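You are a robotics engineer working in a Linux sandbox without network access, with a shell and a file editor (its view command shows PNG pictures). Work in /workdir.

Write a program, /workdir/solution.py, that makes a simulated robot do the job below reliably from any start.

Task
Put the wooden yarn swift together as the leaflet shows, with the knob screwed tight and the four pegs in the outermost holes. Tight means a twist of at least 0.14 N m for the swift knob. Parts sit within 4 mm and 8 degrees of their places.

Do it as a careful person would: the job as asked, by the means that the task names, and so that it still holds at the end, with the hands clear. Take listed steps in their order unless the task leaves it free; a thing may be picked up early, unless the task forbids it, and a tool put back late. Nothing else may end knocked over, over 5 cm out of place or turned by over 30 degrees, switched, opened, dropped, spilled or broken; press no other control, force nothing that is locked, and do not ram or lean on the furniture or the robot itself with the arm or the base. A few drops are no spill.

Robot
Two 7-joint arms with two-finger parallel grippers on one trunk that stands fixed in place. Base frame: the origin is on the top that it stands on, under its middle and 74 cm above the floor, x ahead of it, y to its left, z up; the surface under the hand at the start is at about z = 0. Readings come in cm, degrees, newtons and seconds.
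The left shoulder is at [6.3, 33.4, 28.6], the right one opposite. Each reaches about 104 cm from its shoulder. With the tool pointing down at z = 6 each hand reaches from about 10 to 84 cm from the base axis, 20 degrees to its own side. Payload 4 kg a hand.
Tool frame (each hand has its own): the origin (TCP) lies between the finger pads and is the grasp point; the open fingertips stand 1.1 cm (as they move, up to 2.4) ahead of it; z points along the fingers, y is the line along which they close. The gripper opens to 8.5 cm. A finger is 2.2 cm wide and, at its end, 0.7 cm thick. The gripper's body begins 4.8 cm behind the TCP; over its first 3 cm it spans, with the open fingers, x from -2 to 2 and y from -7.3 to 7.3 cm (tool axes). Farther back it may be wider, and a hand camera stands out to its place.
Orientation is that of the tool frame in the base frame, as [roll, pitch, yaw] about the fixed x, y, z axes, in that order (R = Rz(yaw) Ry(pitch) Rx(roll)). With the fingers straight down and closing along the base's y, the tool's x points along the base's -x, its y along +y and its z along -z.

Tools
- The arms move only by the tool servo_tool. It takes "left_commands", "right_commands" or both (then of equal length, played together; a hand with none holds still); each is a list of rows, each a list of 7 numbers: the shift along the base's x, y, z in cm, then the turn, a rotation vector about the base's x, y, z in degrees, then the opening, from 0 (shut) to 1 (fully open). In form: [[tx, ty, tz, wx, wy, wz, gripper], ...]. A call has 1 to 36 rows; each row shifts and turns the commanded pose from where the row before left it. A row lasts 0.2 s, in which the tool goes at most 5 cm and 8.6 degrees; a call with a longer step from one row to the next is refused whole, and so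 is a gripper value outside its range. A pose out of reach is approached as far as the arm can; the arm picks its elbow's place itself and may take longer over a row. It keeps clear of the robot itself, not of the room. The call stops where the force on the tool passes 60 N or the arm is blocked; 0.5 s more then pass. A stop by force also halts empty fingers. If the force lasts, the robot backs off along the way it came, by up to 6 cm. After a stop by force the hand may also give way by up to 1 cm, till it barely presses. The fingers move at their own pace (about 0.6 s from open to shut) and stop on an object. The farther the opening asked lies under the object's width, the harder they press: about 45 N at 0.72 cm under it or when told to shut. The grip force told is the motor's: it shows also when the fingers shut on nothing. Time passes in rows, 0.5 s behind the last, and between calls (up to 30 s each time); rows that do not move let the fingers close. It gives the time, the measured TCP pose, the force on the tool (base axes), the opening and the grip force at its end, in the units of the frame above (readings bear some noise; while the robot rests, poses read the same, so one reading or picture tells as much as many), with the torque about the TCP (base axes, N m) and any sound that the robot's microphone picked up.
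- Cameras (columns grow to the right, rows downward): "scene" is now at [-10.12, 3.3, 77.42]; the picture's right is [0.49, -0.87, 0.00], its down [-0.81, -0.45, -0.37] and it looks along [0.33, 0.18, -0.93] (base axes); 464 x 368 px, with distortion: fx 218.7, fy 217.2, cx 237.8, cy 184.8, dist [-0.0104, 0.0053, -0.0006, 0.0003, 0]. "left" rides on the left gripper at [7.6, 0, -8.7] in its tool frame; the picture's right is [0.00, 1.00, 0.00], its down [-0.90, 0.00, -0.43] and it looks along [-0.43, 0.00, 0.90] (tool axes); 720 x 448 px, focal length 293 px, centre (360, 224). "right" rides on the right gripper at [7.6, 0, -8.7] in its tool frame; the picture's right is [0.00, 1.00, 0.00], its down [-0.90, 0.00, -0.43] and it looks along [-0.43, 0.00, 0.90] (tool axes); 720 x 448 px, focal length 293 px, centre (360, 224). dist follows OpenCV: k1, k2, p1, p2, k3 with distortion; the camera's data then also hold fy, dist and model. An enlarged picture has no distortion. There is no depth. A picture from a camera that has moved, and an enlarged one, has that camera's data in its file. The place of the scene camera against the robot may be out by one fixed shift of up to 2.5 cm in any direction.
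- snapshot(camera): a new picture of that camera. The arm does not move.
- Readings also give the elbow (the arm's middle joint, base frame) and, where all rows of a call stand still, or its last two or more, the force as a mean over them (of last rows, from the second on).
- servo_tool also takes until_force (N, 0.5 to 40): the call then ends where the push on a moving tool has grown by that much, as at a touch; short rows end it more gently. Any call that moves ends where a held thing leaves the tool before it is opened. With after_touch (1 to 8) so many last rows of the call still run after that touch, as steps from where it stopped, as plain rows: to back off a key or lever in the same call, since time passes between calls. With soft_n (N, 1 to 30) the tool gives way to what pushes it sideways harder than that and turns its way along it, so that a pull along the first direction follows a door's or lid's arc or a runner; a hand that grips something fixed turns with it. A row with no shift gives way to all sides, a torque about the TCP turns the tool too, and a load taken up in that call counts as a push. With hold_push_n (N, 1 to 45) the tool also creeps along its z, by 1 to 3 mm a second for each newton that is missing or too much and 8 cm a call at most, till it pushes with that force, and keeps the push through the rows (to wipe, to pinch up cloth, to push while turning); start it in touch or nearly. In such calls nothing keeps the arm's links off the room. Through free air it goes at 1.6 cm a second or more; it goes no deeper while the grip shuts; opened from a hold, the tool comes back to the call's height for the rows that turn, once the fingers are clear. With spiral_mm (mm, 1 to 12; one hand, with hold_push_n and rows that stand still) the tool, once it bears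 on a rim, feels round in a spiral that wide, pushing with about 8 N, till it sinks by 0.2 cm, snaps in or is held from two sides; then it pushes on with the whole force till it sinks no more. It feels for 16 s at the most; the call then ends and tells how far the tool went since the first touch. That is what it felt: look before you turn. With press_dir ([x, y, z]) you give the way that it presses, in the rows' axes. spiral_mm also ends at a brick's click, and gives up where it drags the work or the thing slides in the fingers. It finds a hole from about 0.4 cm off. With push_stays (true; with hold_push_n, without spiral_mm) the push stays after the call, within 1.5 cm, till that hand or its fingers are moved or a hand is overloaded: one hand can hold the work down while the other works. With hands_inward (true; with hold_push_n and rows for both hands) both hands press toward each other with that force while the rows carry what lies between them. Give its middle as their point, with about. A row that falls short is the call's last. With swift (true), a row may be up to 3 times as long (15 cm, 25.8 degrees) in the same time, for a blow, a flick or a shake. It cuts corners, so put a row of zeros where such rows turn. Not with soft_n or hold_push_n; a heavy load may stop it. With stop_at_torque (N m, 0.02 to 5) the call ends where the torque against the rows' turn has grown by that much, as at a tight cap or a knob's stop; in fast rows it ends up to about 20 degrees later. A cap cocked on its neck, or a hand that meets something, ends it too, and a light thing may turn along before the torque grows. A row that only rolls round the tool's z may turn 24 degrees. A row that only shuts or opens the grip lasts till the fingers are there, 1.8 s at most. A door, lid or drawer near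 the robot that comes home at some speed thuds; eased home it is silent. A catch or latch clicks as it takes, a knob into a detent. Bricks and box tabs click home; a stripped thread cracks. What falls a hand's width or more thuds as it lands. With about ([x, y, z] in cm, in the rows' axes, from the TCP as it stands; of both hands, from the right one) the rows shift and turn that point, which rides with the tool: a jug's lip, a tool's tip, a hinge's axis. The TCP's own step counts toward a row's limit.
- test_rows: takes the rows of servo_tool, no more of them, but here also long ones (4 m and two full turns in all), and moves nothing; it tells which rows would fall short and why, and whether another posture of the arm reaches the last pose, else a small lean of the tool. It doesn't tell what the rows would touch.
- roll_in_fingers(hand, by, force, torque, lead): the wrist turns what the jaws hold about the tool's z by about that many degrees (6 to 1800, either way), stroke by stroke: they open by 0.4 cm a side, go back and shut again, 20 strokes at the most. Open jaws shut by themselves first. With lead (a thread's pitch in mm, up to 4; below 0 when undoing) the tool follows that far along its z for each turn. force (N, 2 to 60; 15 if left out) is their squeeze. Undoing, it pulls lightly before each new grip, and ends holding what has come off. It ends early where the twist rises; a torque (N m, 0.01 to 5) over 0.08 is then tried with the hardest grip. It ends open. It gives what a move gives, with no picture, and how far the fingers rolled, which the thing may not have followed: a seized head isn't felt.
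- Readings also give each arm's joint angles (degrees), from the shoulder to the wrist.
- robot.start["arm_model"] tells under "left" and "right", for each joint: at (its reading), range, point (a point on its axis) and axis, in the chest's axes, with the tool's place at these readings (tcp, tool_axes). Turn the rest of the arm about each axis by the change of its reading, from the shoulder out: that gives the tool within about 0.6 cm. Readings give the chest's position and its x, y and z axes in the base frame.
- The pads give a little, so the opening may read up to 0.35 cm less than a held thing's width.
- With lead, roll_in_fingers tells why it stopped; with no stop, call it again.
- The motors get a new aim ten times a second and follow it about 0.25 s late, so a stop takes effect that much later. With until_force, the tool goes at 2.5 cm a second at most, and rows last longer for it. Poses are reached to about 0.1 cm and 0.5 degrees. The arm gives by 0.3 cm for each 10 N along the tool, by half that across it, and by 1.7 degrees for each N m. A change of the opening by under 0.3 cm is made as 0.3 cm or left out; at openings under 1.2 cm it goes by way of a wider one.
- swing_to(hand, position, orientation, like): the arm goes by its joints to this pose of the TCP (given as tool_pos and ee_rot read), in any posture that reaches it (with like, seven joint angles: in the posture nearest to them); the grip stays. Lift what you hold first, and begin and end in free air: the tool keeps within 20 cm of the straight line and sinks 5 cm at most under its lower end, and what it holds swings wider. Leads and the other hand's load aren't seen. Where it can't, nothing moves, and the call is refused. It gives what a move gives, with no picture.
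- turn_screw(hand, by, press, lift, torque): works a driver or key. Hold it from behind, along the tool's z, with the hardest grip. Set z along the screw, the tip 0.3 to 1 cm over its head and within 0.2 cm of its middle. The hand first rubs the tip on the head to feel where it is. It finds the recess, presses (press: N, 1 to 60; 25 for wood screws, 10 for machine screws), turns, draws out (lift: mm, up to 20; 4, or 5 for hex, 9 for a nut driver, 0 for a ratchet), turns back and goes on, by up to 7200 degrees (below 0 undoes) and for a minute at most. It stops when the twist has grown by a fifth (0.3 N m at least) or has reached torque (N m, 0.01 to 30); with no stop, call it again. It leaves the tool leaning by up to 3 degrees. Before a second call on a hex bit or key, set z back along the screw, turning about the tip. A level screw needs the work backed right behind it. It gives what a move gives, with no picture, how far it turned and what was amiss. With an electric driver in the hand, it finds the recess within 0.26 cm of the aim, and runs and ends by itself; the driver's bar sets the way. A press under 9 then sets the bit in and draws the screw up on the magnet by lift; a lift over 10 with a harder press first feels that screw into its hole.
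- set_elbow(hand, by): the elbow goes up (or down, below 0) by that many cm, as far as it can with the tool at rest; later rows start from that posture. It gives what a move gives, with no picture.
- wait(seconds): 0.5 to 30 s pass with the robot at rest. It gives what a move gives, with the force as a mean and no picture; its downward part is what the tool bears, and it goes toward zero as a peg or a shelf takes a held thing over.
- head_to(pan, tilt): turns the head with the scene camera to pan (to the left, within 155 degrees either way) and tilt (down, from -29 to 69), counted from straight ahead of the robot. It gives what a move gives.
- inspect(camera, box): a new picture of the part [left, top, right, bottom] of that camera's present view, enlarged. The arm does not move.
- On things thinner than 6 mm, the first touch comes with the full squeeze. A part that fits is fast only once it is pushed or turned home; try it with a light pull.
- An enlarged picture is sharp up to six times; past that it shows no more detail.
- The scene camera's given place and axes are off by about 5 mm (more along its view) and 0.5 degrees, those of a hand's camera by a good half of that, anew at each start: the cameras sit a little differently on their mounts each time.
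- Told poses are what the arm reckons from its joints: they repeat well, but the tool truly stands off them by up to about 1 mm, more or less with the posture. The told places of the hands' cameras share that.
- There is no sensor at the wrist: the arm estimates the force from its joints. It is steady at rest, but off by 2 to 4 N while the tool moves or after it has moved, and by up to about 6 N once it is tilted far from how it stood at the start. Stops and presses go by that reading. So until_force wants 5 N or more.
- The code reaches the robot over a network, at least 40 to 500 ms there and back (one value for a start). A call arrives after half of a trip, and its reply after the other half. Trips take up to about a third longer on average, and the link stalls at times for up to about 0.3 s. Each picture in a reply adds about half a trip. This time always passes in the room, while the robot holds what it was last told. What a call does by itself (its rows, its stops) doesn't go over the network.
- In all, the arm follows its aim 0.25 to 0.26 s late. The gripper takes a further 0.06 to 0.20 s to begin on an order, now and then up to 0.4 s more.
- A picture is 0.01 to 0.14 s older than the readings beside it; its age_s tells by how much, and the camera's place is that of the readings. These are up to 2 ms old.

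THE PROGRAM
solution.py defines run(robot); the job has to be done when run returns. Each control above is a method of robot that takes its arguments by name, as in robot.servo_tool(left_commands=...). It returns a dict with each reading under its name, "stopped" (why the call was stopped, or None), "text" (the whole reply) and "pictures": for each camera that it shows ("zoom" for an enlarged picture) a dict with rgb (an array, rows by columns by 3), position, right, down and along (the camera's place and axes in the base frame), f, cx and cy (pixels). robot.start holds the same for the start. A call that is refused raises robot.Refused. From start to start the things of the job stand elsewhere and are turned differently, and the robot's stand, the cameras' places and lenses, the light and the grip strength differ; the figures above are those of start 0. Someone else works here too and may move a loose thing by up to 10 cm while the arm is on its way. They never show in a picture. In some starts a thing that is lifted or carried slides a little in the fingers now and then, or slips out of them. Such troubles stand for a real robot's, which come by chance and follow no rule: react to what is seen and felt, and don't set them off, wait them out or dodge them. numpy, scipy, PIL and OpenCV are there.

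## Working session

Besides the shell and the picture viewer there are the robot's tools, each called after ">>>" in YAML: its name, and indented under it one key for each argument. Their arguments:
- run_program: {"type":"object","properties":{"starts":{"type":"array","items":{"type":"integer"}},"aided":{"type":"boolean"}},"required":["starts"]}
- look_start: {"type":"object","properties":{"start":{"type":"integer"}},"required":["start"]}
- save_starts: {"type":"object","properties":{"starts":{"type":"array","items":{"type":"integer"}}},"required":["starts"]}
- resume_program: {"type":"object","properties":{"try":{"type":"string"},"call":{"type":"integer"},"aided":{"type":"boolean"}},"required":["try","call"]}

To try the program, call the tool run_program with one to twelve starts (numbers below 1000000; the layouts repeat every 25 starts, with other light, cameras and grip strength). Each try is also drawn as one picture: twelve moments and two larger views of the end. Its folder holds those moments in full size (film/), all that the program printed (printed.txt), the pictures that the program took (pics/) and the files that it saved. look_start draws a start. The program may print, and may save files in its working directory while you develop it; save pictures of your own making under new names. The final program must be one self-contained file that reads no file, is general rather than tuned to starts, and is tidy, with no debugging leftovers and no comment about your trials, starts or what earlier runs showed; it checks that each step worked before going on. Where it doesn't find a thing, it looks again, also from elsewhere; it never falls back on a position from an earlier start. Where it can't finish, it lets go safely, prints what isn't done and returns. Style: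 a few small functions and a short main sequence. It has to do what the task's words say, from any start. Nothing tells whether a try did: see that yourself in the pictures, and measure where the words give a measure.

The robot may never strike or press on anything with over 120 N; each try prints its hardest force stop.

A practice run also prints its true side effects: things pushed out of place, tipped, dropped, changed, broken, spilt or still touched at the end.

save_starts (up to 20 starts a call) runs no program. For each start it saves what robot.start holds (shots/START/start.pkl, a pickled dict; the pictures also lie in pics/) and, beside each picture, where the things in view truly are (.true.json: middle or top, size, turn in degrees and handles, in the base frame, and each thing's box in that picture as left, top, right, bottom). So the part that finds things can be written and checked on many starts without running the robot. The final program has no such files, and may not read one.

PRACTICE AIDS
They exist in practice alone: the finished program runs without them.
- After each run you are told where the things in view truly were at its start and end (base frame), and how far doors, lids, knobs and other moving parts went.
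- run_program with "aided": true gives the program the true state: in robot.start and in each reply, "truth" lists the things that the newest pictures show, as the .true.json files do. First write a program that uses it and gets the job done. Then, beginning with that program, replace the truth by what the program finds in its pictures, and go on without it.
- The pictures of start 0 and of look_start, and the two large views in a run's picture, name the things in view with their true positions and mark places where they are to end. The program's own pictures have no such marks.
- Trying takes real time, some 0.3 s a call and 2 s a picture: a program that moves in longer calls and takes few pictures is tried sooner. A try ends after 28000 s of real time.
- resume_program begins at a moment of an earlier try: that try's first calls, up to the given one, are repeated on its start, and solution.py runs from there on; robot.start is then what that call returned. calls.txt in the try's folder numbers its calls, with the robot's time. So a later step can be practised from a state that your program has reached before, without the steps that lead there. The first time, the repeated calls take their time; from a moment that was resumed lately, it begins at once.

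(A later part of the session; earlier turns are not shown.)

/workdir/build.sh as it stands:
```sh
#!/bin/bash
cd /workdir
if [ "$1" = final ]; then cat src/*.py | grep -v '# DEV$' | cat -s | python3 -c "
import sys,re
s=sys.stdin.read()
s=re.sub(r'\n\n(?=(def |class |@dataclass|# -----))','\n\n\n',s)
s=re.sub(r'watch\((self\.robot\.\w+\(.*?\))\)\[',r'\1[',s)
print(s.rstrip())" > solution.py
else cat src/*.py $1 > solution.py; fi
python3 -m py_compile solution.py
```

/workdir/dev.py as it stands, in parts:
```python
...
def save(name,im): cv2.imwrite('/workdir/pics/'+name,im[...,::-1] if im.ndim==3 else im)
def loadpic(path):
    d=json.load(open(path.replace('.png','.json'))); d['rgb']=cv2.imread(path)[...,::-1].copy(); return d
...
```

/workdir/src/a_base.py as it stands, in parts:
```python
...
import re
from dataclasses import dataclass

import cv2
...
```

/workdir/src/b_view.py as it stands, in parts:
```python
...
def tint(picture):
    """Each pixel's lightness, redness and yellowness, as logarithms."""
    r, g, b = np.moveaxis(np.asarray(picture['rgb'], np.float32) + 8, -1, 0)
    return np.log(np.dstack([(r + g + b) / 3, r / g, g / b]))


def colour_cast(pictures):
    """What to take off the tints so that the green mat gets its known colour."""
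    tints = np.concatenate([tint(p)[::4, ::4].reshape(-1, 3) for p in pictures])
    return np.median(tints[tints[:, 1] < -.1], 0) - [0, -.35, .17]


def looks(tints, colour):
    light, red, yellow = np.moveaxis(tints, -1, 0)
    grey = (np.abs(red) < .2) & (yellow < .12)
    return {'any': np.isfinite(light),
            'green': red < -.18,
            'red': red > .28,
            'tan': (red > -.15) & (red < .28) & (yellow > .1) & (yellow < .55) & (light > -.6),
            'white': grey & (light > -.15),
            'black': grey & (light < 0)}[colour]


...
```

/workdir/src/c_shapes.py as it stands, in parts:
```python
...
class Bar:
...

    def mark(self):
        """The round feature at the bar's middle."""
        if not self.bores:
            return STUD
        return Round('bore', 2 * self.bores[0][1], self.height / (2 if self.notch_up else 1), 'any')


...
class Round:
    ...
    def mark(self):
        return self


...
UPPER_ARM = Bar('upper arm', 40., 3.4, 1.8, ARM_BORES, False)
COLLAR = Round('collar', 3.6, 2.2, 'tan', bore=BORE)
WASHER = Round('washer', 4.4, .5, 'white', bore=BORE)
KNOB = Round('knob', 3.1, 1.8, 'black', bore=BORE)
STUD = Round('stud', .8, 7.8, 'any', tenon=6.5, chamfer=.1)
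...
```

```bash
cd /workdir && cat src/d_hand.py src/e_plan.py
```

```text
# ---------------------------------------------------------------- the hands

def tool(at, heading, lean):
    return Pose(np.array(at, float), attitude(heading, lean))


TRAVEL_HEIGHT = 19.
SHOULDER = {'left': np.array([6., 33.4, 28.6]), 'right': np.array([6., -33.4, 28.6])}
POSTURE = {'left': [-60, 35, -55, 105, 35, 75, 150], 'right': [10, 35, -50, 105, 25, 70, 140]}
UNFOLD = {'left': tool([30, 42, 36], 25, 15), 'right': tool([26, -25, 34], 30, 15)}
REST = {'left': tool([28, 56, 22], 25, 22), 'right': tool([27, -26, 22], 25, 20)}
LOOKOUTS = {'left': [tool([26, 50, 24], 20, 22), tool([29, 40, 18], 55, 22),
                     tool([27, 20, 22], -10, 22), tool([27, 16, 15], -45, 25)],
            'right': [tool([22, -12, 25], 45, 20), tool([27, -3, 24], -10, 15),
                      tool([27, 7, 24], 90, 10), tool([27, 13, 15], 30, 25)]}


class Hand:
    """One arm with its gripper and camera; `pose` is the commanded pose, from which the rows count."""

    def __init__(self, robot, side):
        self.robot, self.side, self.reply = robot, side, robot.start
        self.pose, self.opening = self.measured(), 8.5
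        self.mount, self.cast = np.zeros(6), np.zeros(3)

    def reading(self, name):
        return np.array(self.reply[f'{self.side}_{name}'], float)

    def measured(self):
        return Pose(self.reading('tool_pos'), Rotation.from_euler('xyz', self.reading('ee_rot'), degrees=True).as_matrix())

    def rows(self, path, step, swivel):
        rows = []
        for start, end in zip([self.pose, *path], path):
            shift, spin = end.at - start.at, Rotation.from_matrix(end.axes @ start.axes.T).as_rotvec(degrees=True)
            count = int(np.ceil(max(np.linalg.norm(shift) / step, np.linalg.norm(spin) / swivel, 1e-6)))
            rows += [[*map(float, shift / count), *map(float, spin / count), self.opening / 8.5]] * count
        return rows

    def reaches(self, *path):
        reply = self.robot.test_rows(**{self.side + '_commands': self.rows(path, 99, 99)})
        if 'short' in reply['text']: note('   unreachable', path[-1].at, reply['text'][:200])  # DEV
        return 'short' not in reply['text']

    def move(self, *path, step=4., touch=None):
        """Goes through the poses; with `touch` it stops at that force and tells whether it did."""
        rows = self.rows(path, step, 8.)
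        for first in range(0, len(rows), 36):
            self.reply = self.robot.servo_tool(**{self.side + '_commands': rows[first:first + 36]},
                                               **({'until_force': touch} if touch else {}))
            trail(self)  # DEV
            stopped = self.reply['stopped'] or ''
            if 'as much as was asked' in stopped:
                self.follow(rows[:first + int(re.search(r'row (\d+)', stopped)[1])])
                return True
            if stopped or any('out of reach' in key for key in self.reply):
                self.pose = self.measured()
                raise Trouble(f'{self.side} hand: ' + (stopped or 'out of reach'))
        self.pose = path[-1]
        return False

    def follow(self, rows):
        """Books rows that a touch cut short: the commanded pose lies on the last one's line, level with the tool."""
        for row in np.array(rows):
            self.pose = Pose(self.pose.at + row[:3], turn(row[3:6]) @ self.pose.axes)
        way = row[:3] / (np.linalg.norm(row[:3]) + 1e-9)
        self.pose = self.pose.shifted(way * (way @ (self.measured().at - self.pose.at)))

    def route(self, goal, height=TRAVEL_HEIGHT):
        """The way up, across and down to a pose."""
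        return [Pose(at_height(p.at, max(p.at[2], height)), p.axes) for p in (self.pose, goal)] + [goal]

    def travel(self, goal, height=TRAVEL_HEIGHT):
        self.move(*self.route(goal, height))

    def swing(self, goal):
        """Goes to a pose in the arm's most comfortable posture."""
        angles = Rotation.from_matrix(goal.axes).as_euler('xyz', degrees=True)
        self.reply = self.robot.swing_to(hand=self.side, position=goal.at.tolist(), orientation=angles.tolist(),
                                         like=POSTURE[self.side])
        trail(self, 'swing')  # DEV
        self.pose = self.measured()

    def grip(self, opening):
        self.opening = float(np.clip(opening, 0, 8.5))
        self.move(self.pose)
        return float(self.reading('width'))

    def look(self, at=None, times=3):
        """A picture, enlarged round a point if one is given."""
        if at is None:
            return View(watch(self.robot.snapshot(camera=self.side))['pictures'][self.side], self.mount, self.cast)
        ray = (self.pose @ CAMERA).local(at)
        aim = 293 * ray[:2] / ray[2] + [360, 224]
        half = np.array([360, 224]) / times
        aim = np.clip(aim, half, [720, 448] - half)
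        box = [int(v) for v in (*(aim - half), *(aim + half))]
        return View(watch(self.robot.inspect(camera=self.side, box=box))['pictures']['zoom'], self.mount, self.cast)

    def survey(self):
        """Looks from all lookouts and checks the camera's colours and mount against the mat."""
        pictures = []
        for pose in LOOKOUTS[self.side]:
            self.move(pose)
            pictures.append(self.look().picture)
        self.cast = colour_cast(pictures)
        views = [View(picture, self.mount, self.cast) for picture in pictures]
        self.mount = calibrate(views)
        note(self.side, 'mount', self.mount, calibrate.debug)  # DEV
        return views

    def rest(self):
        self.travel(REST[self.side])
        self.swing(REST[self.side])


# ---------------------------------------------------------------- room to move

CARRY_HEIGHT = 12.
POSTS = (([6., 33.4], 5.), ([6., -33.4], 5.), ([0., 0.], 5.), ([4., 0.], 4.5))


def room(leaflet, points):
    """How far points are, sideways, from the robot's own posts and from the leaflet, whose face slopes back."""
    x, y, z = np.moveaxis(leaflet.local(points), -1, 0)
    before, beside = LEAFLET.slope * z - x, np.abs(y) - LEAFLET.width / 2 - 1
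    gap = np.hypot(np.maximum(before, 0), np.maximum(beside, 0)) + np.minimum(np.maximum(before, beside), 0)
    return np.min([gap] + [np.linalg.norm(points[..., :2] - at, axis=-1) - radius for at, radius in POSTS], 0)


def plan_carry(bar, start, goal, leaflet):
    """Level poses that take a bar in the left hand from start to goal, clear of the posts and the leaflet."""
    axes = [np.arange(6., 42, 1.5), np.arange(0., 72, 1.5), np.arange(-120., 121, 6)]
    nodes = np.stack(np.meshgrid(*axes, indexing='ij'), -1)
    heading = np.moveaxis(np.array([np.cos(np.radians(nodes[..., 2])), np.sin(np.radians(nodes[..., 2])), 0 * nodes[..., 2]]), 0, -1)
    middle = nodes * [1, 1, 0] + CARRY_HEIGHT * UP
    spine = middle + np.multiply.outer(np.linspace(-1, 1, 15) * (bar.length / 2 - 1), heading)
    wrist = middle + 16.3 * heading + 31.6 * UP - SHOULDER['left']
    twist = nodes[..., 2] - np.degrees(np.arctan2(wrist[..., 1], wrist[..., 0]))
    spare = np.min([room(leaflet, spine).min(0) - bar.width / 2 - .3,
                    np.linalg.norm(wrist, axis=-1) - 25, (twist + 45) / 5], 0)
    toll = np.maximum(0, 5 - spare) ** 2 / 3 + 300 * (spare < .5)
    first, last = (tuple(np.abs(axis - v).argmin() for axis, v in zip(axes, [*p.at[:2], p.yaw])) for p in (start, goal))
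    steps = np.stack(np.meshgrid(*[[-1, 0, 1]] * 3, indexing='ij'), -1)
    cost = np.full(toll.shape, 1e9)
    cost[last] = 0
    for _ in range(150):
        cost = np.minimum(cost, toll + grey_erosion(cost, structure=-np.linalg.norm(steps, axis=-1), mode='nearest'))
    cells = [first]
    while cells[-1] != last:
        options = np.clip(cells[-1] + steps.reshape(-1, 3), 0, np.array(cost.shape) - 1)
        cells.append(tuple(min(options, key=lambda c: cost[tuple(c)] + np.linalg.norm(c - cells[-1]) * .99)))
    note('   carry spare %.1f' % min(spare[c] for c in cells), [nodes[c].tolist() for c in cells[::4]])  # DEV
    way = np.array([[*start.at[:2], start.yaw]] + [nodes[c] for c in cells[1:-1]] + [[*goal.at[:2], goal.yaw]])
    way[1:-1] = (way[:-2] + way[1:-1] + way[2:]) / 3
    return [level([x, y, CARRY_HEIGHT], yaw) for x, y, yaw in way]
```

```bash
cd /workdir && cat src/f_job.py; echo ------; cat resume.py; echo -----; cat exp.py; echo ----; cat dev.py; echo ----
```

```text
# ---------------------------------------------------------------- the job

LYING = [.5, .5, .05, .1, .1, 2]
HELD = [.5, .05, .4, .3, 3, .3]
SEAT = {'cross foot': 0., 'collar': 2.2, 'washer': 4.4, 'lower arm': 4.9, 'upper arm': 4.9, 'knob': 6.7}
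YAW = {'cross foot': 90., 'lower arm': 0., 'upper arm': 90.}


def grasp(part, pose, heading, lean):
    """The tool's pose for taking a part that rests upright."""
    ahead, above = {'swift foot': (0, 7.2), 'cross foot': (5, 2.85), 'collar': (.7, 2.75), 'washer': (.7, 2.05),
                    'knob': (lean / 45, 2.75), 'peg': (lean / 40, 8.5)}.get(part.name, (4.6, 2.85))
    return tool(pose.at + ahead * toward(heading) + above * UP, heading, lean)


def peck(hand, goal, tries=14):
    """Goes gently down to the goal; where the load catches, it lifts it a little and tries beside that spot."""
    for k in range(tries):
        aim = goal.shifted(.035 * np.sqrt(k) * toward(137.5 * k))
        if k:
            hand.move(Pose(at_height(aim.at, hand.pose.at[2] + .3), aim.axes))
        if not hand.move(aim, step=.1, touch=5):
            note('   pecks', k)  # DEV
            return True
    return False


class Bench:
    def __init__(self, robot):
        self.robot = robot
        self.left, self.right = Hand(robot, 'left'), Hand(robot, 'right')
        self.leaflet = self.foot = None

    def look_round(self):
        hands = self.left, self.right
        for hand in hands:
            hand.move(Pose(at_height(hand.pose.at, 39), hand.pose.axes))
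        for hand in hands:
            hand.swing(UNFOLD[hand.side])
        views = self.left.survey()
        self.left.rest()
        views += self.right.survey()
        score, self.leaflet = search(LEAFLET, views, [42, 15], 36, [level([0, 0, 0], a) for a in range(-45, 45)])[0]
        tell('found', LEAFLET, self.leaflet, score)  # DEV

    def find_foot(self, hand):
        hand.travel(tool([26, 14, 20], 0, 20))
        view = hand.look()
        score, pose = search(FOOT, [view], [18, 15], 30, [level([0, 0, 0], a) for a in range(-180, 0, 2)],
                             allowed=lambda spots: spots[..., 1] < 34)[0]
        self.foot, share = measure(FOOT, [view], pose, LYING)
        tell('found', FOOT, self.foot, score, share)  # DEV

    def take(self, hand, part, pose, heading, lean, span=None):
        """Grips a part; returns its pose in the tool's frame."""
        span = span or part.width
        hand.opening = span + 1.8
        hand.travel(grasp(part, pose, heading, lean).shifted(4.5 * UP))
        pose = refind(part, hand.look(), pose, LYING)
        if isinstance(part, Round):
            pose = Pose(pose.at, turn([0, 0, heading]))
        elif part is not FOOT:
            heading = pose.yaw
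        goal = grasp(part, pose, heading, lean)
        hand.move(goal.shifted(4 * UP))
        if hand.move(goal, step=.5, touch=10):
            raise Trouble(f'the fingers met something above the {part.name}')
        if abs(hand.grip(0) - span) > .5:
            raise Trouble(f'the fingers missed the {part.name}')
        return hand.pose.inverse() @ pose

    def place_foot(self):
        hand = self.right
        self.find_foot(hand)
        spot = level([18, 15.5, 0], -90)
        spot = spot.shifted([-np.clip(22 - room(self.leaflet, spot.at + 5 * UP + [8, 0, 0]) - 8, 0, 2), 0, 0])
        held = self.take(hand, FOOT, self.foot, 45, 0, span=STUD.width)
        hand.move(hand.pose.shifted(.8 * UP), spot.shifted(.8 * UP) @ held.inverse(), step=2)
        hand.move(spot.shifted(-.1 * UP) @ held.inverse(), step=.2, touch=6)
        hand.grip(4)
        self.foot = spot
        hand.rest()

    def sight_stud(self, hand):
        self.foot = refind(FOOT, hand.look(), self.foot, LYING)

    def thread_on(self, hand, part, held, yaw, aside):
        """Lowers a held part over the stud on to its seat."""
        recess = part.height / 2 if isinstance(part, Bar) and not part.notch_up else 0
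        for _ in range(3):
            above = level(self.foot.at + (STUD.height + 2) * UP, yaw)
            hand.move(above.shifted(aside) @ held.inverse())
            view = hand.look(above.at + aside / 2, 1.7)
            held = view.tool.inverse() @ refind(part, view, view.tool @ held, HELD)
            stud = refind(STUD, view, level(self.foot.at), [.3, .3, .02, .1, .1, .1], within=.8)
            self.foot = level(at_height(stud.at, 0), self.foot.yaw)
            base, seat = level(self.foot.at, yaw) @ held.inverse(), SEAT[part.name]
            hand.move(base.shifted((STUD.height + 1.5) * UP), base.shifted((STUD.height + .4 - recess) * UP), step=1.5)
            if peck(hand, base.shifted(max(STUD.height - 1.6 - recess, seat + .1) * UP)):
                hand.move(base.shifted(min(seat + 2.6, hand.pose.at[2] - base.at[2]) * UP), step=.3, touch=8) or hand.move(base.shifted((seat - .1) * UP), step=.15, touch=8)
            left = (hand.measured() @ held).at[2] - seat
            note('   left %.2f' % left)  # DEV
            if left < .9:
                return
            hand.move(base.shifted((STUD.height + 2) * UP), step=1)
        raise Trouble(f'the {part.name} does not go on')

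    def fit_bar(self, part):
        hand = self.left
        hand.travel(LOOKOUTS['left'][0])
        view = hand.look()
        found = search(part, [view], [20, 48], 30, [level([0, 0, .8], a) for a in range(-90, 90, 2)], count=2,
                       allowed=lambda spots: np.linalg.norm(spots - self.foot.at, axis=-1) > 15)
        found = [measure(part, [view], pose, LYING)[0] for score, pose in found if score > .7 * found[0][0]]
        pose = min(found, key=lambda p: p.at[1])
        tell('found', part, pose, len(found))  # DEV
        held = self.take(hand, part, pose, pose.yaw, 22)
        yaw = self.foot.yaw + YAW[part.name]
        aside = 3.6 * toward(yaw + 90)
        way = plan_carry(part, hand.pose @ held, level(self.foot.at + aside, yaw), self.leaflet)
        hand.move(*(p @ held.inverse() for p in way))
        self.thread_on(hand, part, held, yaw, aside)
        hand.grip(part.width + 1.8)
        hand.rest()

    def find_small(self, part, z, count=1):
        hand, views = self.right, []
        for pose in LOOKOUTS['right'][:2]:
            hand.travel(pose)
            views.append(hand.look())
        found = search(part, views, [16, -15], 18, [level([0, 0, z])], count)
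        note('found', part.name, [(round(s, 2), p.at) for s, p in found])  # DEV
        return [pose for score, pose in found if score > .6]

    def fit_ring(self, part, z):
        hand = self.right
        held = self.take(hand, part, self.find_small(part, z)[0], 45, 37)
        aside = -3.2 * toward(45) * -1
        hand.travel(level(self.foot.at + aside + 12 * UP, 45) @ held.inverse(), 16)
        self.thread_on(hand, part, held, 45, aside)
        hand.grip(part.width + 1.8)
        hand.rest()


def run(robot):
    bench = Bench(robot)
    bench.look_round()
    bench.place_foot()
    bench.fit_bar(CROSS_FOOT)
    bench.fit_ring(COLLAR, 2.1)
    bench.fit_ring(WASHER, 2.9)
    bench.fit_bar(LOWER_ARM)
    bench.fit_bar(UPPER_ARM)
    import pickle; pickle.dump({k: (v.at, v.axes) for k, v in (('foot', bench.foot), ('leaflet', bench.leaflet))} | {h.side: (h.mount, h.cast) for h in (bench.left, bench.right)}, open('state.pkl', 'wb'))  # DEV
------

def resume(robot, mounts=None):
    robot.start = robot.wait(seconds=.5)
    b = Bench(robot)
    for h in (b.left, b.right):
        h.opening = 0 if h.reading('gripper_force') > 10 else float(h.reading('width'))
        h.mount = np.array(mounts[h.side]); h.cast = colour_cast([h.look().picture])
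    return b
M12 = {'left': [-0.04, -0.21, -0.43, -0.12, 0.05, -0.09], 'right': [-0.02, -0.03, -0.4, -0.06, -0.12, -0.04]}
M12 = {'left': [-0.07, -0.04, -0.49, 0.11, 0, -0.02], 'right': [-0.01, -0.01, -0.36, -0.07, -0.12, -0.03]}
def text(r): return ' | '.join(l for l in r['text'].split('\n') if not l.startswith(('left_', 'chest', 'head', 'right_elbow', 'right_joint', 'truth')))[:900]
-----

def run(robot):
    b = resume(robot, M12); hand = b.right; part = KNOB
    b.foot = level([17.74, 15.72, 0], -90)
    held = b.take(hand, KNOB, b.find_small(KNOB, 2.1)[0], 5, 15)
    spot = level([29, 2, 0], 45)
    hand.travel(spot.shifted(1.2 * UP) @ held.inverse(), 16)
    held = hand.pose.inverse() @ refind(KNOB, hand.look(spot.at, 2), hand.pose @ held, [.5, .05, .3, .3, 1, .3])
    hand.move(spot.shifted(-.1 * UP) @ held.inverse(), step=.15, touch=6)
    hand.grip(5)
    hand.move(hand.pose.shifted(4.5 * UP), grasp(KNOB, spot, 45, 0).shifted(4.5 * UP))
    pose = refind(KNOB, hand.look(), spot, LYING); pose = level(pose.at, 45)
    hand.move(grasp(KNOB, pose, 45, 0), step=.5, touch=10); hand.grip(0)
    held = hand.pose.inverse() @ pose
    above = level(b.foot.at + 9.3 * UP, 45)
    hand.travel(above.shifted(1.5 * toward(45)) @ held.inverse(), 13)
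    view = hand.look(above.at, 3)
    held = view.tool.inverse() @ refind(KNOB, view, view.tool @ held, [.5, .05, .3, .3, 1, .3]); print('held', held.at)
    stud = refind(STUD, view, level(b.foot.at), [.3, .3, .02, .1, .1, .1], within=.8)
    base = level(stud.at, 45) @ held.inverse()
    hand.move(base.shifted(9.3 * UP), base.shifted(8.2 * UP))
    print(hand.move(base.shifted(6.7 * UP), step=.08, touch=5), (hand.measured() @ held).at, text(hand.reply))
    v = hand.look(above.at, 2); print([t for t in TRUTH if 'knob' in t['name']])
    for k in range(4):
        r = hand.reply = robot.roll_in_fingers(hand='right', by=1080, force=20, torque=.2, lead=1.25)
        print(text(r)); v = hand.look(above.at, 2); print([t for t in TRUTH if 'knob' in t['name']])
----
import pickle, glob, numpy as np, cv2, json, sys
src=''.join(open(f).read() for f in sorted(glob.glob('/workdir/src/*.py')))
NOLOG=1; exec(src)
np.set_printoptions(precision=2,suppress=True,linewidth=200)
def survey(n): return pickle.load(open(f'/workdir/runs/009_start{n}/survey.pkl','rb'))
def rgb(lab): return np.uint8(np.clip(cv2.cvtColor(np.nan_to_num(lab).astype(np.float32),cv2.COLOR_Lab2RGB)*255,0,255))
def save(name,im): cv2.imwrite('/workdir/pics/'+name,im[...,::-1] if im.ndim==3 else im)
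def loadpic(path):
    d=json.load(open(path.replace('.png','.json'))); d['rgb']=cv2.imread(path)[...,::-1].copy(); return d
def calviews(pics):
    g=colour_cast(pics); V=[View(p,np.zeros(6),g) for p in pics]; m=calibrate(V); return V,m,g
def show(t):
    t=np.nan_to_num(t); g=np.ones(t.shape[:2]); c=np.dstack([np.exp(t[...,1]),g,np.exp(-t[...,2])]); c*=(np.exp(t[...,0])/c.mean(-1))[...,None]
    return np.uint8(np.clip(c*115-8,0,255))
def draw(view,items,k=1):
    im=cv2.resize(show(view.tint),None,fx=k,fy=k,interpolation=cv2.INTER_CUBIC)
    for part,pose in items:
        e=part.edges(pose.local(view.eye))
        for p in view.pixel(pose.place(e[:,:3])):
            if abs(p).max()<3000: cv2.circle(im,tuple(np.int32(np.rint(((p+.5)*k-.5)*16))),10,(0,255,255),-1,cv2.LINE_AA,4)
    return im

def err(p,ts):
    t=min(ts,key=lambda t:np.linalg.norm(p.at[:2]-t['centre'][:2])); return np.array([*(p.at[:2]-t['centre'][:2]),p.at[2]-t['foot_top_z'][0]]), round(wrap(p.yaw-t['yaw'],180),1)
----
```

View /workdir/start0/pics/000_scene.png

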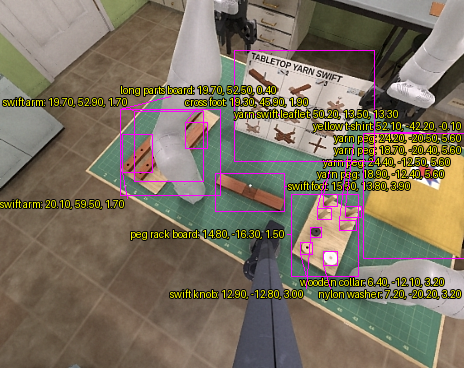

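```bash
cd /workdir && ls runs | tail -20; ls runs/015*; ls runs/015*/pics; cat runs/015*/log.txt; cat start0/pics/000_scene.true.json 2>/dev/null | head -c 3000; ls shots
```

```text
003_start0
004_start2
005_start2
006_start3
007_start12
008_start12
009_start25
009_start26
009_start27
009_start28
009_start29
009_start30
009_start31
009_start32
010_start25
011_start12
012_start12
013_start12
014_start12
015_start12
calls.txt
film
film.png
log.txt
ov001.jpg
ov002.jpg
ov003.jpg
pics
printed.txt
solution.py
189_left.json
189_left.png
190_right.json
190_right.png
192_right.json
192_right.png
195_right.json
195_right.png
197_right.json
197_right.png
202_zoom.json
202_zoom.png
207_right.json
207_right.png
      . r  302.8 [ 22.   -11.94  25.02] q [ -1.  36. -81. 105.  23.  87. 138.] F [ 1.   1.3 -1.5] w 6.17 
      . r  305.5 [27.01 -2.91 24.01] q [  3.  31. -64.  99.  14.  71. 101.] F [ 2.2 -0.1 -1.1] w 6.17 
found knob [(np.float32(0.95), array([ 16.5, -10.1,   2.1]))]
      . r  308.3 [ 16.76 -10.06   9.38] q [ 10.  36. -57. 129.  26.  41.  99.] F [ 1.1  0.1 -0.1] w 4.88 
   refind knob [ 16.52 -10.11   2.1 ] yaw 0.0 tilt 0.0 0.96 0.78 [ 0.02 -0.01 -0.  ] | true [16.5, -10.2, 3.0] yaw -103.0 tilt 0 z [2.1, 3.9]
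      (ov001)
      . r  309.4 [ 16.84 -10.05   8.8 ] q [ 11.  37. -56. 130.  28.  40.  98.] F [ 2.8  1.9 -0.2] w 4.88 
      . r  311.9 [ 16.83 -10.02   4.84] q [ 17.  42. -48. 132.  34.  32.  94.] F [ 3.1  0.4 -0.4] w 4.88 
      . r  313.0 [ 16.84 -10.02   4.86] q [ 17.  42. -48. 132.  34.  32.  94.] F [ 3.1  0.4 -0.4] w 3.0 
      . r  316.4 [29.17  2.25  3.99] q [ 24.  60. -56.  94.  44.  68. 132.] F [ 0.9  0.6 -1.1] w 3.0 
   refind knob [29.08  2.26  0.8 ] yaw 45.0 tilt 0.6 0.66 0.81 [ 0.08  0.26 -0.4 ] | true [28.9, 2.0, 2.2] yaw -62.0 tilt 2 z [1.2, 3.2]
      (ov002)
      . r  318.9 [29.08  1.96  3.06] q [ 24.  61. -55.  94.  45.  68. 132.] F [ 0.4  1.8 -1.2] w 3.0 
      . r  320.2 [29.09  1.97  3.07] q [ 24.  61. -55.  94.  45.  68. 132.] F [ 0.4  1.8 -1. ] w 5.02 
      . r  321.7 [28.94  1.98  7.25] q [ 21.  48. -56. 109.  52.  53. 121.] F [ 2.1 -0.5  0. ] w 5.02 
   refind knob [28.31  1.54 -0.  ] yaw 45.0 tilt 0.0 0.13 0.35 [-0.69 -0.46 -0.  ] | true [28.7, 1.7, 0.9] yaw -60.0 tilt 0 z [0.0, 1.8]
      (ov003)
0
1
10
11
12
2
3
4
5
6
7
8
9
```

```bash
cd /workdir && python3 mont.py pics/m.png 2 1 runs/015_start12/ov001.jpg runs/015_start12/ov002.jpg runs/015_start12/ov003.jpg runs/015_start12/pics/197_right.png; cat mont.py
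```

```text
import sys
from PIL import Image
def mont(files, out, cols=2, scale=1.0):
    ims=[Image.open(f).convert('RGB') for f in files]
    ims=[i.resize((int(i.width*scale),int(i.height*scale)),Image.LANCZOS) for i in ims]
    w=max(i.width for i in ims);h=max(i.height for i in ims)
    rows=(len(ims)+cols-1)//cols
    M=Image.new('RGB',(w*cols,h*rows))
    for k,i in enumerate(ims): M.paste(i,((k%cols)*w,(k//cols)*h))
    M.save(out)
if __name__=='__main__':
    mont(sys.argv[4:],sys.argv[1],int(sys.argv[2]),float(sys.argv[3]))
```

View /workdir/pics/m.png

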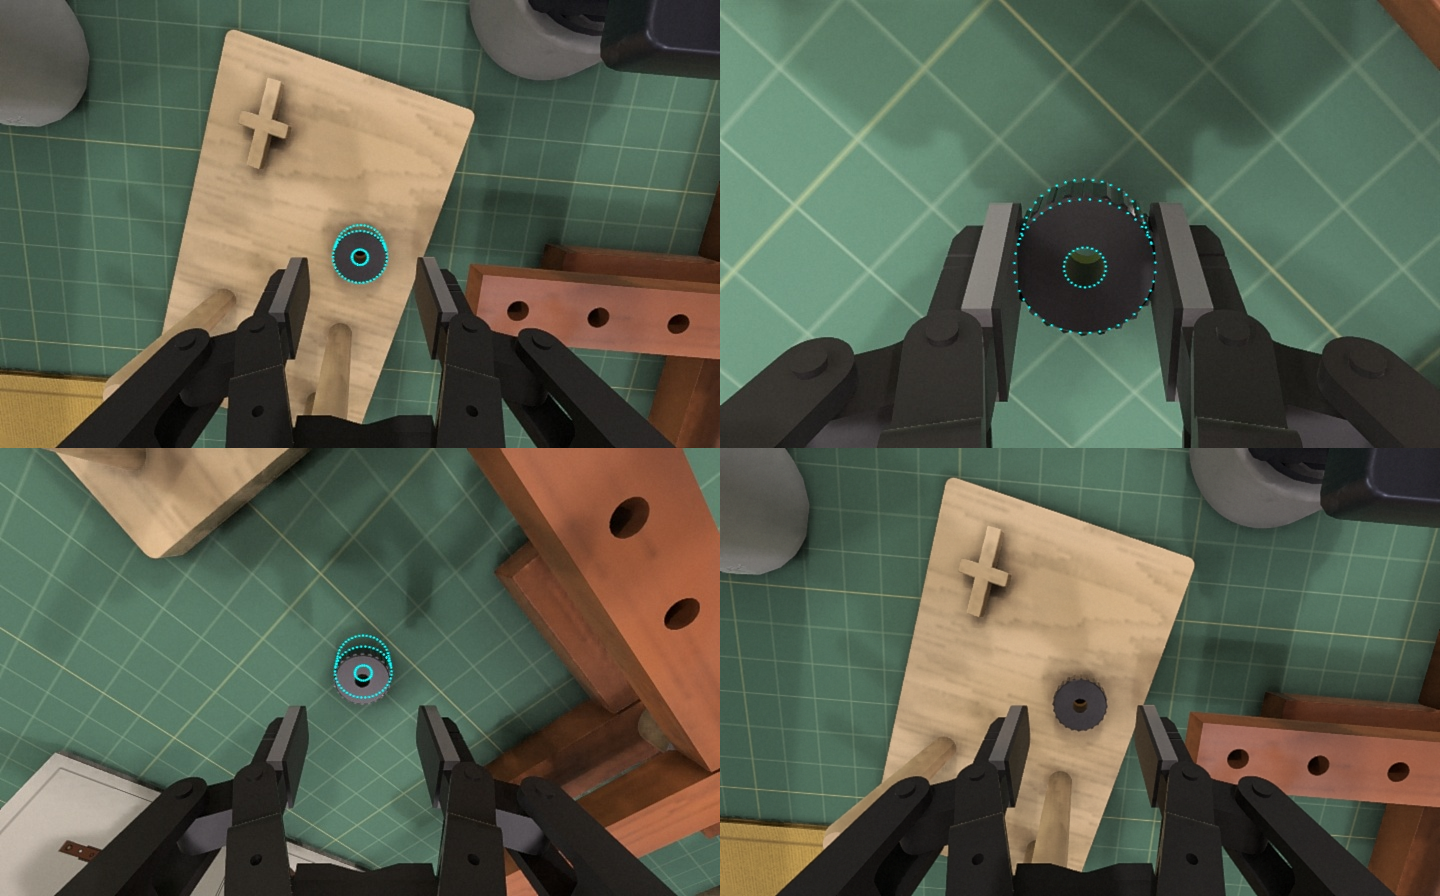

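```bash
cd /workdir && cat > t8.py <<'E'
from dev import *
for f,px in (('207_right',(362,228)),('197_right',(360,257)),('202_zoom',(365,265))):
    p=loadpic(f'runs/015_start12/pics/{f}.png'); g=colour_cast([p]); t=tint(p)-g
    print(f,g,[t[px[1]+dy,px[0]+dx] for dx,dy in ((15,0),(-15,0),(0,16))], p['rgb'][px[1],px[0]+15])
p=loadpic('runs/015_start12/pics/202_zoom.png'); save('a.png',cv2.resize(np.uint8(np.clip(p['rgb'][160:350,260:470]*1.8,0,255)),None,fx=4,fy=4,interpolation=cv2.INTER_CUBIC))
E
python3 t8.py
```

```text
207_right [ 4.64  0.07 -0.01] [array([ 0.07, -0.01, -0.04]), array([ 0.08, -0.01, -0.04]), array([ 0.12, -0.  , -0.05])] [106  99 104]
197_right [ 4.48  0.08 -0.  ] [array([-0.24, -0.01, -0.04]), array([-0.25, -0.02, -0.01]), array([-0.28, -0.02, -0.03])] [64 59 62]
202_zoom [ 4.73  0.07 -0.01] [array([-0.94, -0.13,  0.36]), array([-1.01, -0.1 ,  0.29]), array([-1.34, -0.17,  0.25])] [39 42 27]
```

View /workdir/pics/a.png

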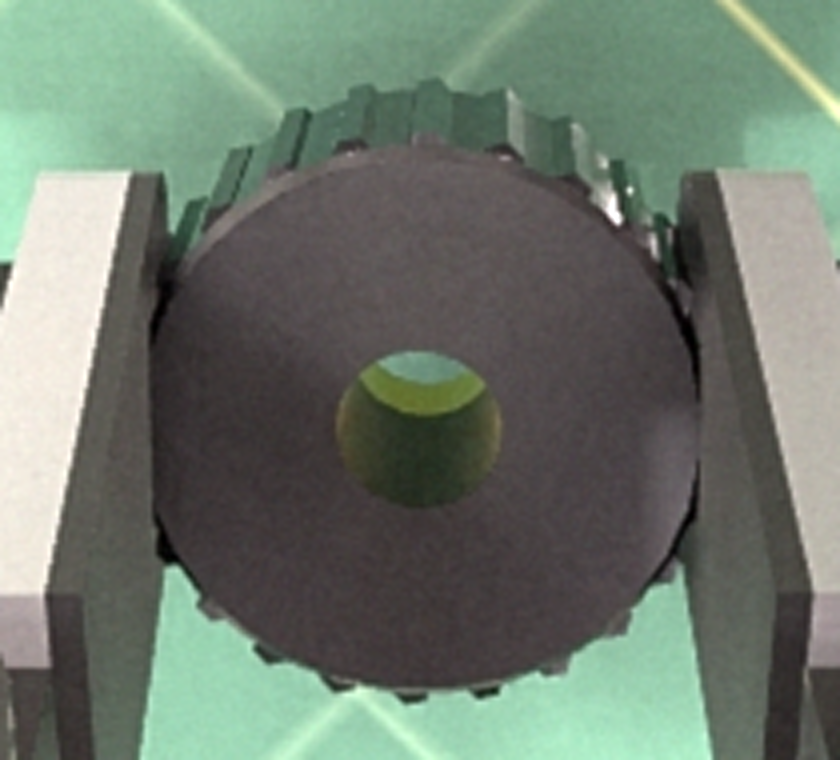

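```bash
cd /workdir && sed -i "s/COLLAR = Round('collar', 3.6, 2.2, 'tan', bore=BORE)/COLLAR = Round('collar', 3.56, 2.2, 'tan', bore=.44)/; s/WASHER = Round('washer', 4.4, .5, 'white', bore=BORE)/WASHER = Round('washer', 4.4, .5, 'white', bore=.44)/; s/KNOB = Round('knob', 3.1, 1.8, 'black', bore=BORE)/KNOB = Round('knob', 2.98, 1.8, 'black', bore=.44)/" src/c_shapes.py && sed -i "s/'black': grey & (light < 0)/'black': grey \& (light < .3)/" src/b_view.py && sed -i 's/^    calibrate.debug = .*$/&  # DEV/' src/b_view.py && cat resume.py exp.py > e.py && ./build.sh e.py
```

```text
(no output)
```

>>> resume_program:
  try: "014_start12"
  call: 155
  aided: true

```text
start 12: the program crashed; ended at 330 s after 22 calls; force stops 0; side effects: swift knob is still touched; picture: runs/016_start12/film.png
truly, at the start (base frame, cm): swift foot middle [16.3, 14.7, 3.9], turned -92.0 degrees; cross foot middle [19.2, 44.0, 1.9], turned 2.0 degrees; swift arm middle [18.9, 51.0, 1.7], turned 2.0 degrees; swift arm middle [18.7, 57.6, 1.7], turned 2.0 degrees; wooden collar middle [10.3, -8.3, 3.2], turned -103.0 degrees; nylon washer middle [9.5, -16.3, 3.2], turned -103.0 degrees; yarn peg middle [22.5, -11.1, 5.6], turned -103.0 degrees; yarn peg middle [27.8, -12.3, 5.6], turned -103.0 degrees; yarn peg middle [20.7, -18.9, 5.6], turned -103.0 degrees; yarn peg middle [26.0, -20.1, 5.6], turned -103.0 degrees; swift knob middle [16.5, -10.2, 3.0], turned -103.0 degrees; yarn swift leaflet middle [52.7, 13.7, 13.3], turned -77.0 degrees; long parts board middle [19.0, 50.6, 0.4], turned -88.0 degrees; peg rack board middle [17.7, -14.1, 1.5], turned -103.0 degrees
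truly, at the end (base frame, cm): swift foot middle [17.7, 15.7, 3.9], turned -90.0 degrees; cross foot middle [17.7, 15.7, 1.1], turned 0.0 degrees; swift arm middle [17.7, 15.7, 5.8], turned -90.0 degrees; swift arm middle [17.7, 15.7, 5.8], turned 0.0 degrees; wooden collar middle [17.7, 15.7, 3.3], turned -113.0 degrees; yarn peg middle [22.5, -11.1, 5.6], turned -103.0 degrees; yarn peg middle [27.8, -12.3, 5.6], turned -103.0 degrees; yarn peg middle [20.7, -18.9, 5.6], turned -103.0 degrees; yarn peg middle [26.0, -20.1, 5.6], turned -103.0 degrees; swift knob middle [18.6, 16.7, 10.3], turned -60.0 degrees; long parts board middle [19.0, 50.6, 0.4], turned -88.0 degrees; peg rack board middle [17.7, -14.1, 1.5], turned -103.0 degrees; yarn swift leaflet middle [52.7, 13.7, 13.3], turned -77.0 degrees
Traceback (most recent call last):
  File "solution.py", line 771, in run
    held = view.tool.inverse() @ refind(KNOB, view, view.tool @ held, [.5, .05, .3, .3, 1, .3]); print('held', held.at)
                                 ~~~~~~^^^^^^^^^^^^^^^^^^^^^^^^^^^^^^^^^^^^^^^^^^^^^^^^^^^^^^^^
  File "solution.py", line 427, in refind
    raise Trouble(f'the {part.name} is not where it should be')
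<run_path>.Trouble: the knob is not where it should be
```

```bash
cd /workdir && grep -v "^      [.(]" runs/016_start12/log.txt; python3 mont.py pics/m.png 2 1 runs/016_start12/ov002.jpg runs/016_start12/ov003.jpg runs/016_start12/ov004.jpg runs/016_start12/pics/$(ls runs/016_start12/pics | grep png | tail -1)
```

```text
found knob [(np.float32(0.93), array([ 16.5, -10.1,   2.1]))]
   refind knob [ 16.54 -10.06   2.1 ] yaw -0.0 tilt 0.0 0.93 0.64 [0.04 0.04 0.  ] | true [16.5, -10.2, 3.0] yaw -103.0 tilt 0 z [2.1, 3.9]
   refind knob [28.98  2.26  1.19] yaw 45.0 tilt 1.3 0.72 0.92 [-0.02  0.26 -0.01] | true [28.9, 2.1, 2.1] yaw -61.0 tilt 1 z [1.2, 3.1]
   refind knob [29.04  2.03 -0.01] yaw 45.0 tilt 0.0 0.94 0.65 [ 0.04  0.03 -0.01] | true [29.0, 1.9, 0.9] yaw -61.0 tilt 0 z [0.0, 1.8]
   refind knob [18.23 16.53  8.93] yaw 44.9 tilt 0.1 0.2 0.42 [-0.51 -0.39 -0.44] | true [18.6, 16.7, 10.3] yaw -60.0 tilt 2 z [9.3, 11.3]
```

View /workdir/pics/m.png

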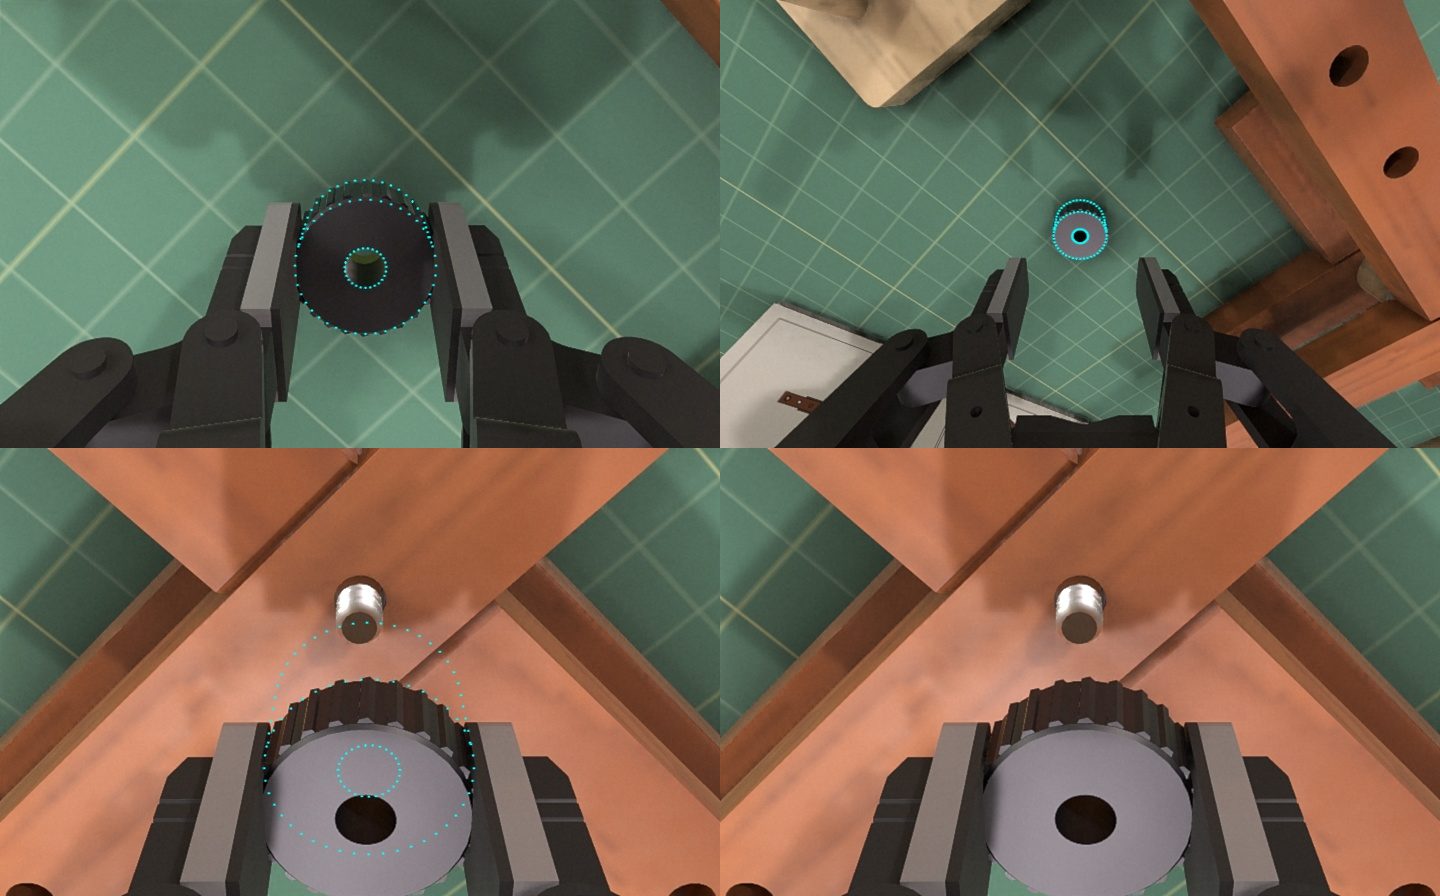

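```bash
cd /workdir && python3 - <<'E'
s=open('src/c_shapes.py').read()
s=s.replace("""    def mark(self):
        return self
""","""    def mark(self):
        return replace(self, colour='any')
""")
open('src/c_shapes.py','w').write(s)
s=open('src/a_base.py').read()
s=s.replace("import dataclass\n","import dataclass, replace\n")
open('src/a_base.py','w').write(s)
E
sed -i 's/view = hand.look(above.at, 3)/view = hand.look(above.at + [.7, .7, 1], 2.5)/' exp.py; cat resume.py exp.py > e.py && ./build.sh e.py
```

```text
(no output)
```

>>> resume_program:
  try: "014_start12"
  call: 155
  aided: true

```text
start 12: the program ran to its end; ended at 593 s after 33 calls; force stops 0; side effects: none; picture: runs/017_start12/film.png
truly, at the start (base frame, cm): swift foot middle [16.3, 14.7, 3.9], turned -92.0 degrees; cross foot middle [19.2, 44.0, 1.9], turned 2.0 degrees; swift arm middle [18.9, 51.0, 1.7], turned 2.0 degrees; swift arm middle [18.7, 57.6, 1.7], turned 2.0 degrees; wooden collar middle [10.3, -8.3, 3.2], turned -103.0 degrees; nylon washer middle [9.5, -16.3, 3.2], turned -103.0 degrees; yarn peg middle [22.5, -11.1, 5.6], turned -103.0 degrees; yarn peg middle [27.8, -12.3, 5.6], turned -103.0 degrees; yarn peg middle [20.7, -18.9, 5.6], turned -103.0 degrees; yarn peg middle [26.0, -20.1, 5.6], turned -103.0 degrees; swift knob middle [16.5, -10.2, 3.0], turned -103.0 degrees; yarn swift leaflet middle [52.7, 13.7, 13.3], turned -77.0 degrees; long parts board middle [19.0, 50.6, 0.4], turned -88.0 degrees; peg rack board middle [17.7, -14.1, 1.5], turned -103.0 degrees
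truly, at the end (base frame, cm): swift foot middle [17.6, 15.8, 3.9], turned 129.0 degrees; cross foot middle [17.6, 15.8, 1.1], turned -142.0 degrees; swift arm middle [17.5, 15.8, 5.8], turned -130.0 degrees; swift arm middle [17.5, 15.8, 5.8], turned -39.0 degrees; wooden collar middle [17.6, 15.8, 3.3], turned 111.0 degrees; yarn peg middle [22.5, -11.1, 5.6], turned -103.0 degrees; yarn peg middle [27.8, -12.3, 5.6], turned -103.0 degrees; yarn peg middle [20.7, -18.9, 5.6], turned -103.0 degrees; yarn peg middle [26.0, -20.1, 5.6], turned -103.0 degrees; swift knob middle [17.6, 15.8, 7.7], turned -140.0 degrees; long parts board middle [19.0, 50.6, 0.4], turned -88.0 degrees; peg rack board middle [17.7, -14.1, 1.5], turned -103.0 degrees; yarn swift leaflet middle [52.7, 13.7, 13.3], turned -77.0 degrees
held [0.01 0.05 2.85]
True [17.69 15.92  7.67] clock: 334.0 | right_tool_pos: [17.76, 15.93, 10.52] | right_ee_rot: [-179.9, -0.9, -135.0] | right_wrist_force: [1.5, 0.3, -0.7] | right_ft_torque: [-0.21, 0.23, -0.06] | right_width: 3.0 | right_gripper_force: 35.3 | right joints allow a turn about the tool's z of: [350.0, -70.0] | stopped in row 11 (right hand): the force on the tool changed by as much as was asked; the commanded pose now lies on the row's line, as far along as the tool got
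[{'name': 'swift knob', 'centre': [17.6, 15.8, 8.7], 'size': [3.1, 3.1, 1.8], 'yaw': -60.0, 'tilt': 2, 'foot_top_z': [7.7, 9.7]}]
clock: 400.5 | right_tool_pos: [17.66, 15.92, 10.25] | right_ee_rot: [179.9, 0.1, -85.5] | right_wrist_force: [2.2, -0.3, -1.1] | right_mean force: [2.21, -0.36, -1.02] | right_ft_torque: [-0.2, 0.31, 0.15] | right_width: 4.49 | right_gripper_force: 0.1 | fingers rolled: 1030.0 | strokes: 6
[{'name': 'swift knob', 'centre': [17.6, 15.9, 8.2], 'size': [3.1, 3.1, 1.8], 'yaw': -10.0, 'tilt': 0, 'foot_top_z': [7.3, 9.1]}]
clock: 460.9 | right_tool_pos: [17.66, 15.72, 10.01] | right_ee_rot: [179.4, 0.5, -106.0] | right_wrist_force: [1.5, 0.6, 1.1] | right_mean force: [1.5, 0.65, 1.05] | right_ft_torque: [-0.16, 0.11, 0.25] | right_width: 4.49 | right_gripper_force: 0.0 | fingers rolled: 740.0 | strokes: 5
[{'name': 'swift knob', 'centre': [17.7, 15.8, 7.9], 'size': [3.1, 3.1, 1.8], 'yaw': -30.0, 'tilt': 0, 'foot_top_z': [7.0, 8.8]}]
clock: 521.8 | right_tool_pos: [17.61, 15.76, 9.81] | right_ee_rot: [-179.5, 0.2, -105.8] | right_wrist_force: [2.1, -0.6, -0.8] | right_mean force: [2.0, -0.49, -0.58] | right_ft_torque: [0.05, 0.11, 0.01] | right_width: 4.49 | right_gripper_force: 0.1 | fingers rolled: 720.0 | strokes: 5
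[{'name': 'swift knob', 'centre': [17.6, 15.8, 7.7], 'size': [3.1, 3.1, 1.8], 'yaw': -30.0, 'tilt': 0, 'foot_top_z': [6.8, 8.6]}]
clock: 592.3 | right_tool_pos: [17.57, 15.78, 9.83] | right_ee_rot: [179.9, -0.4, 26.7] | right_wrist_force: [2.4, 0.5, 0.3] | right_mean force: [2.33, 0.46, 0.26] | right_ft_torque: [-0.25, 0.21, 0.0] | right_width: 4.49 | right_gripper_force: 0.0 | fingers rolled: 409.0 | strokes: 6 | stopped: the twist at the wrist rose to the torque asked for
[{'name': 'swift knob', 'centre': [17.6, 15.8, 7.7], 'size': [3.1, 3.1, 1.8], 'yaw': -140.0, 'tilt': 0, 'foot_top_z': [6.8, 8.6]}]
```

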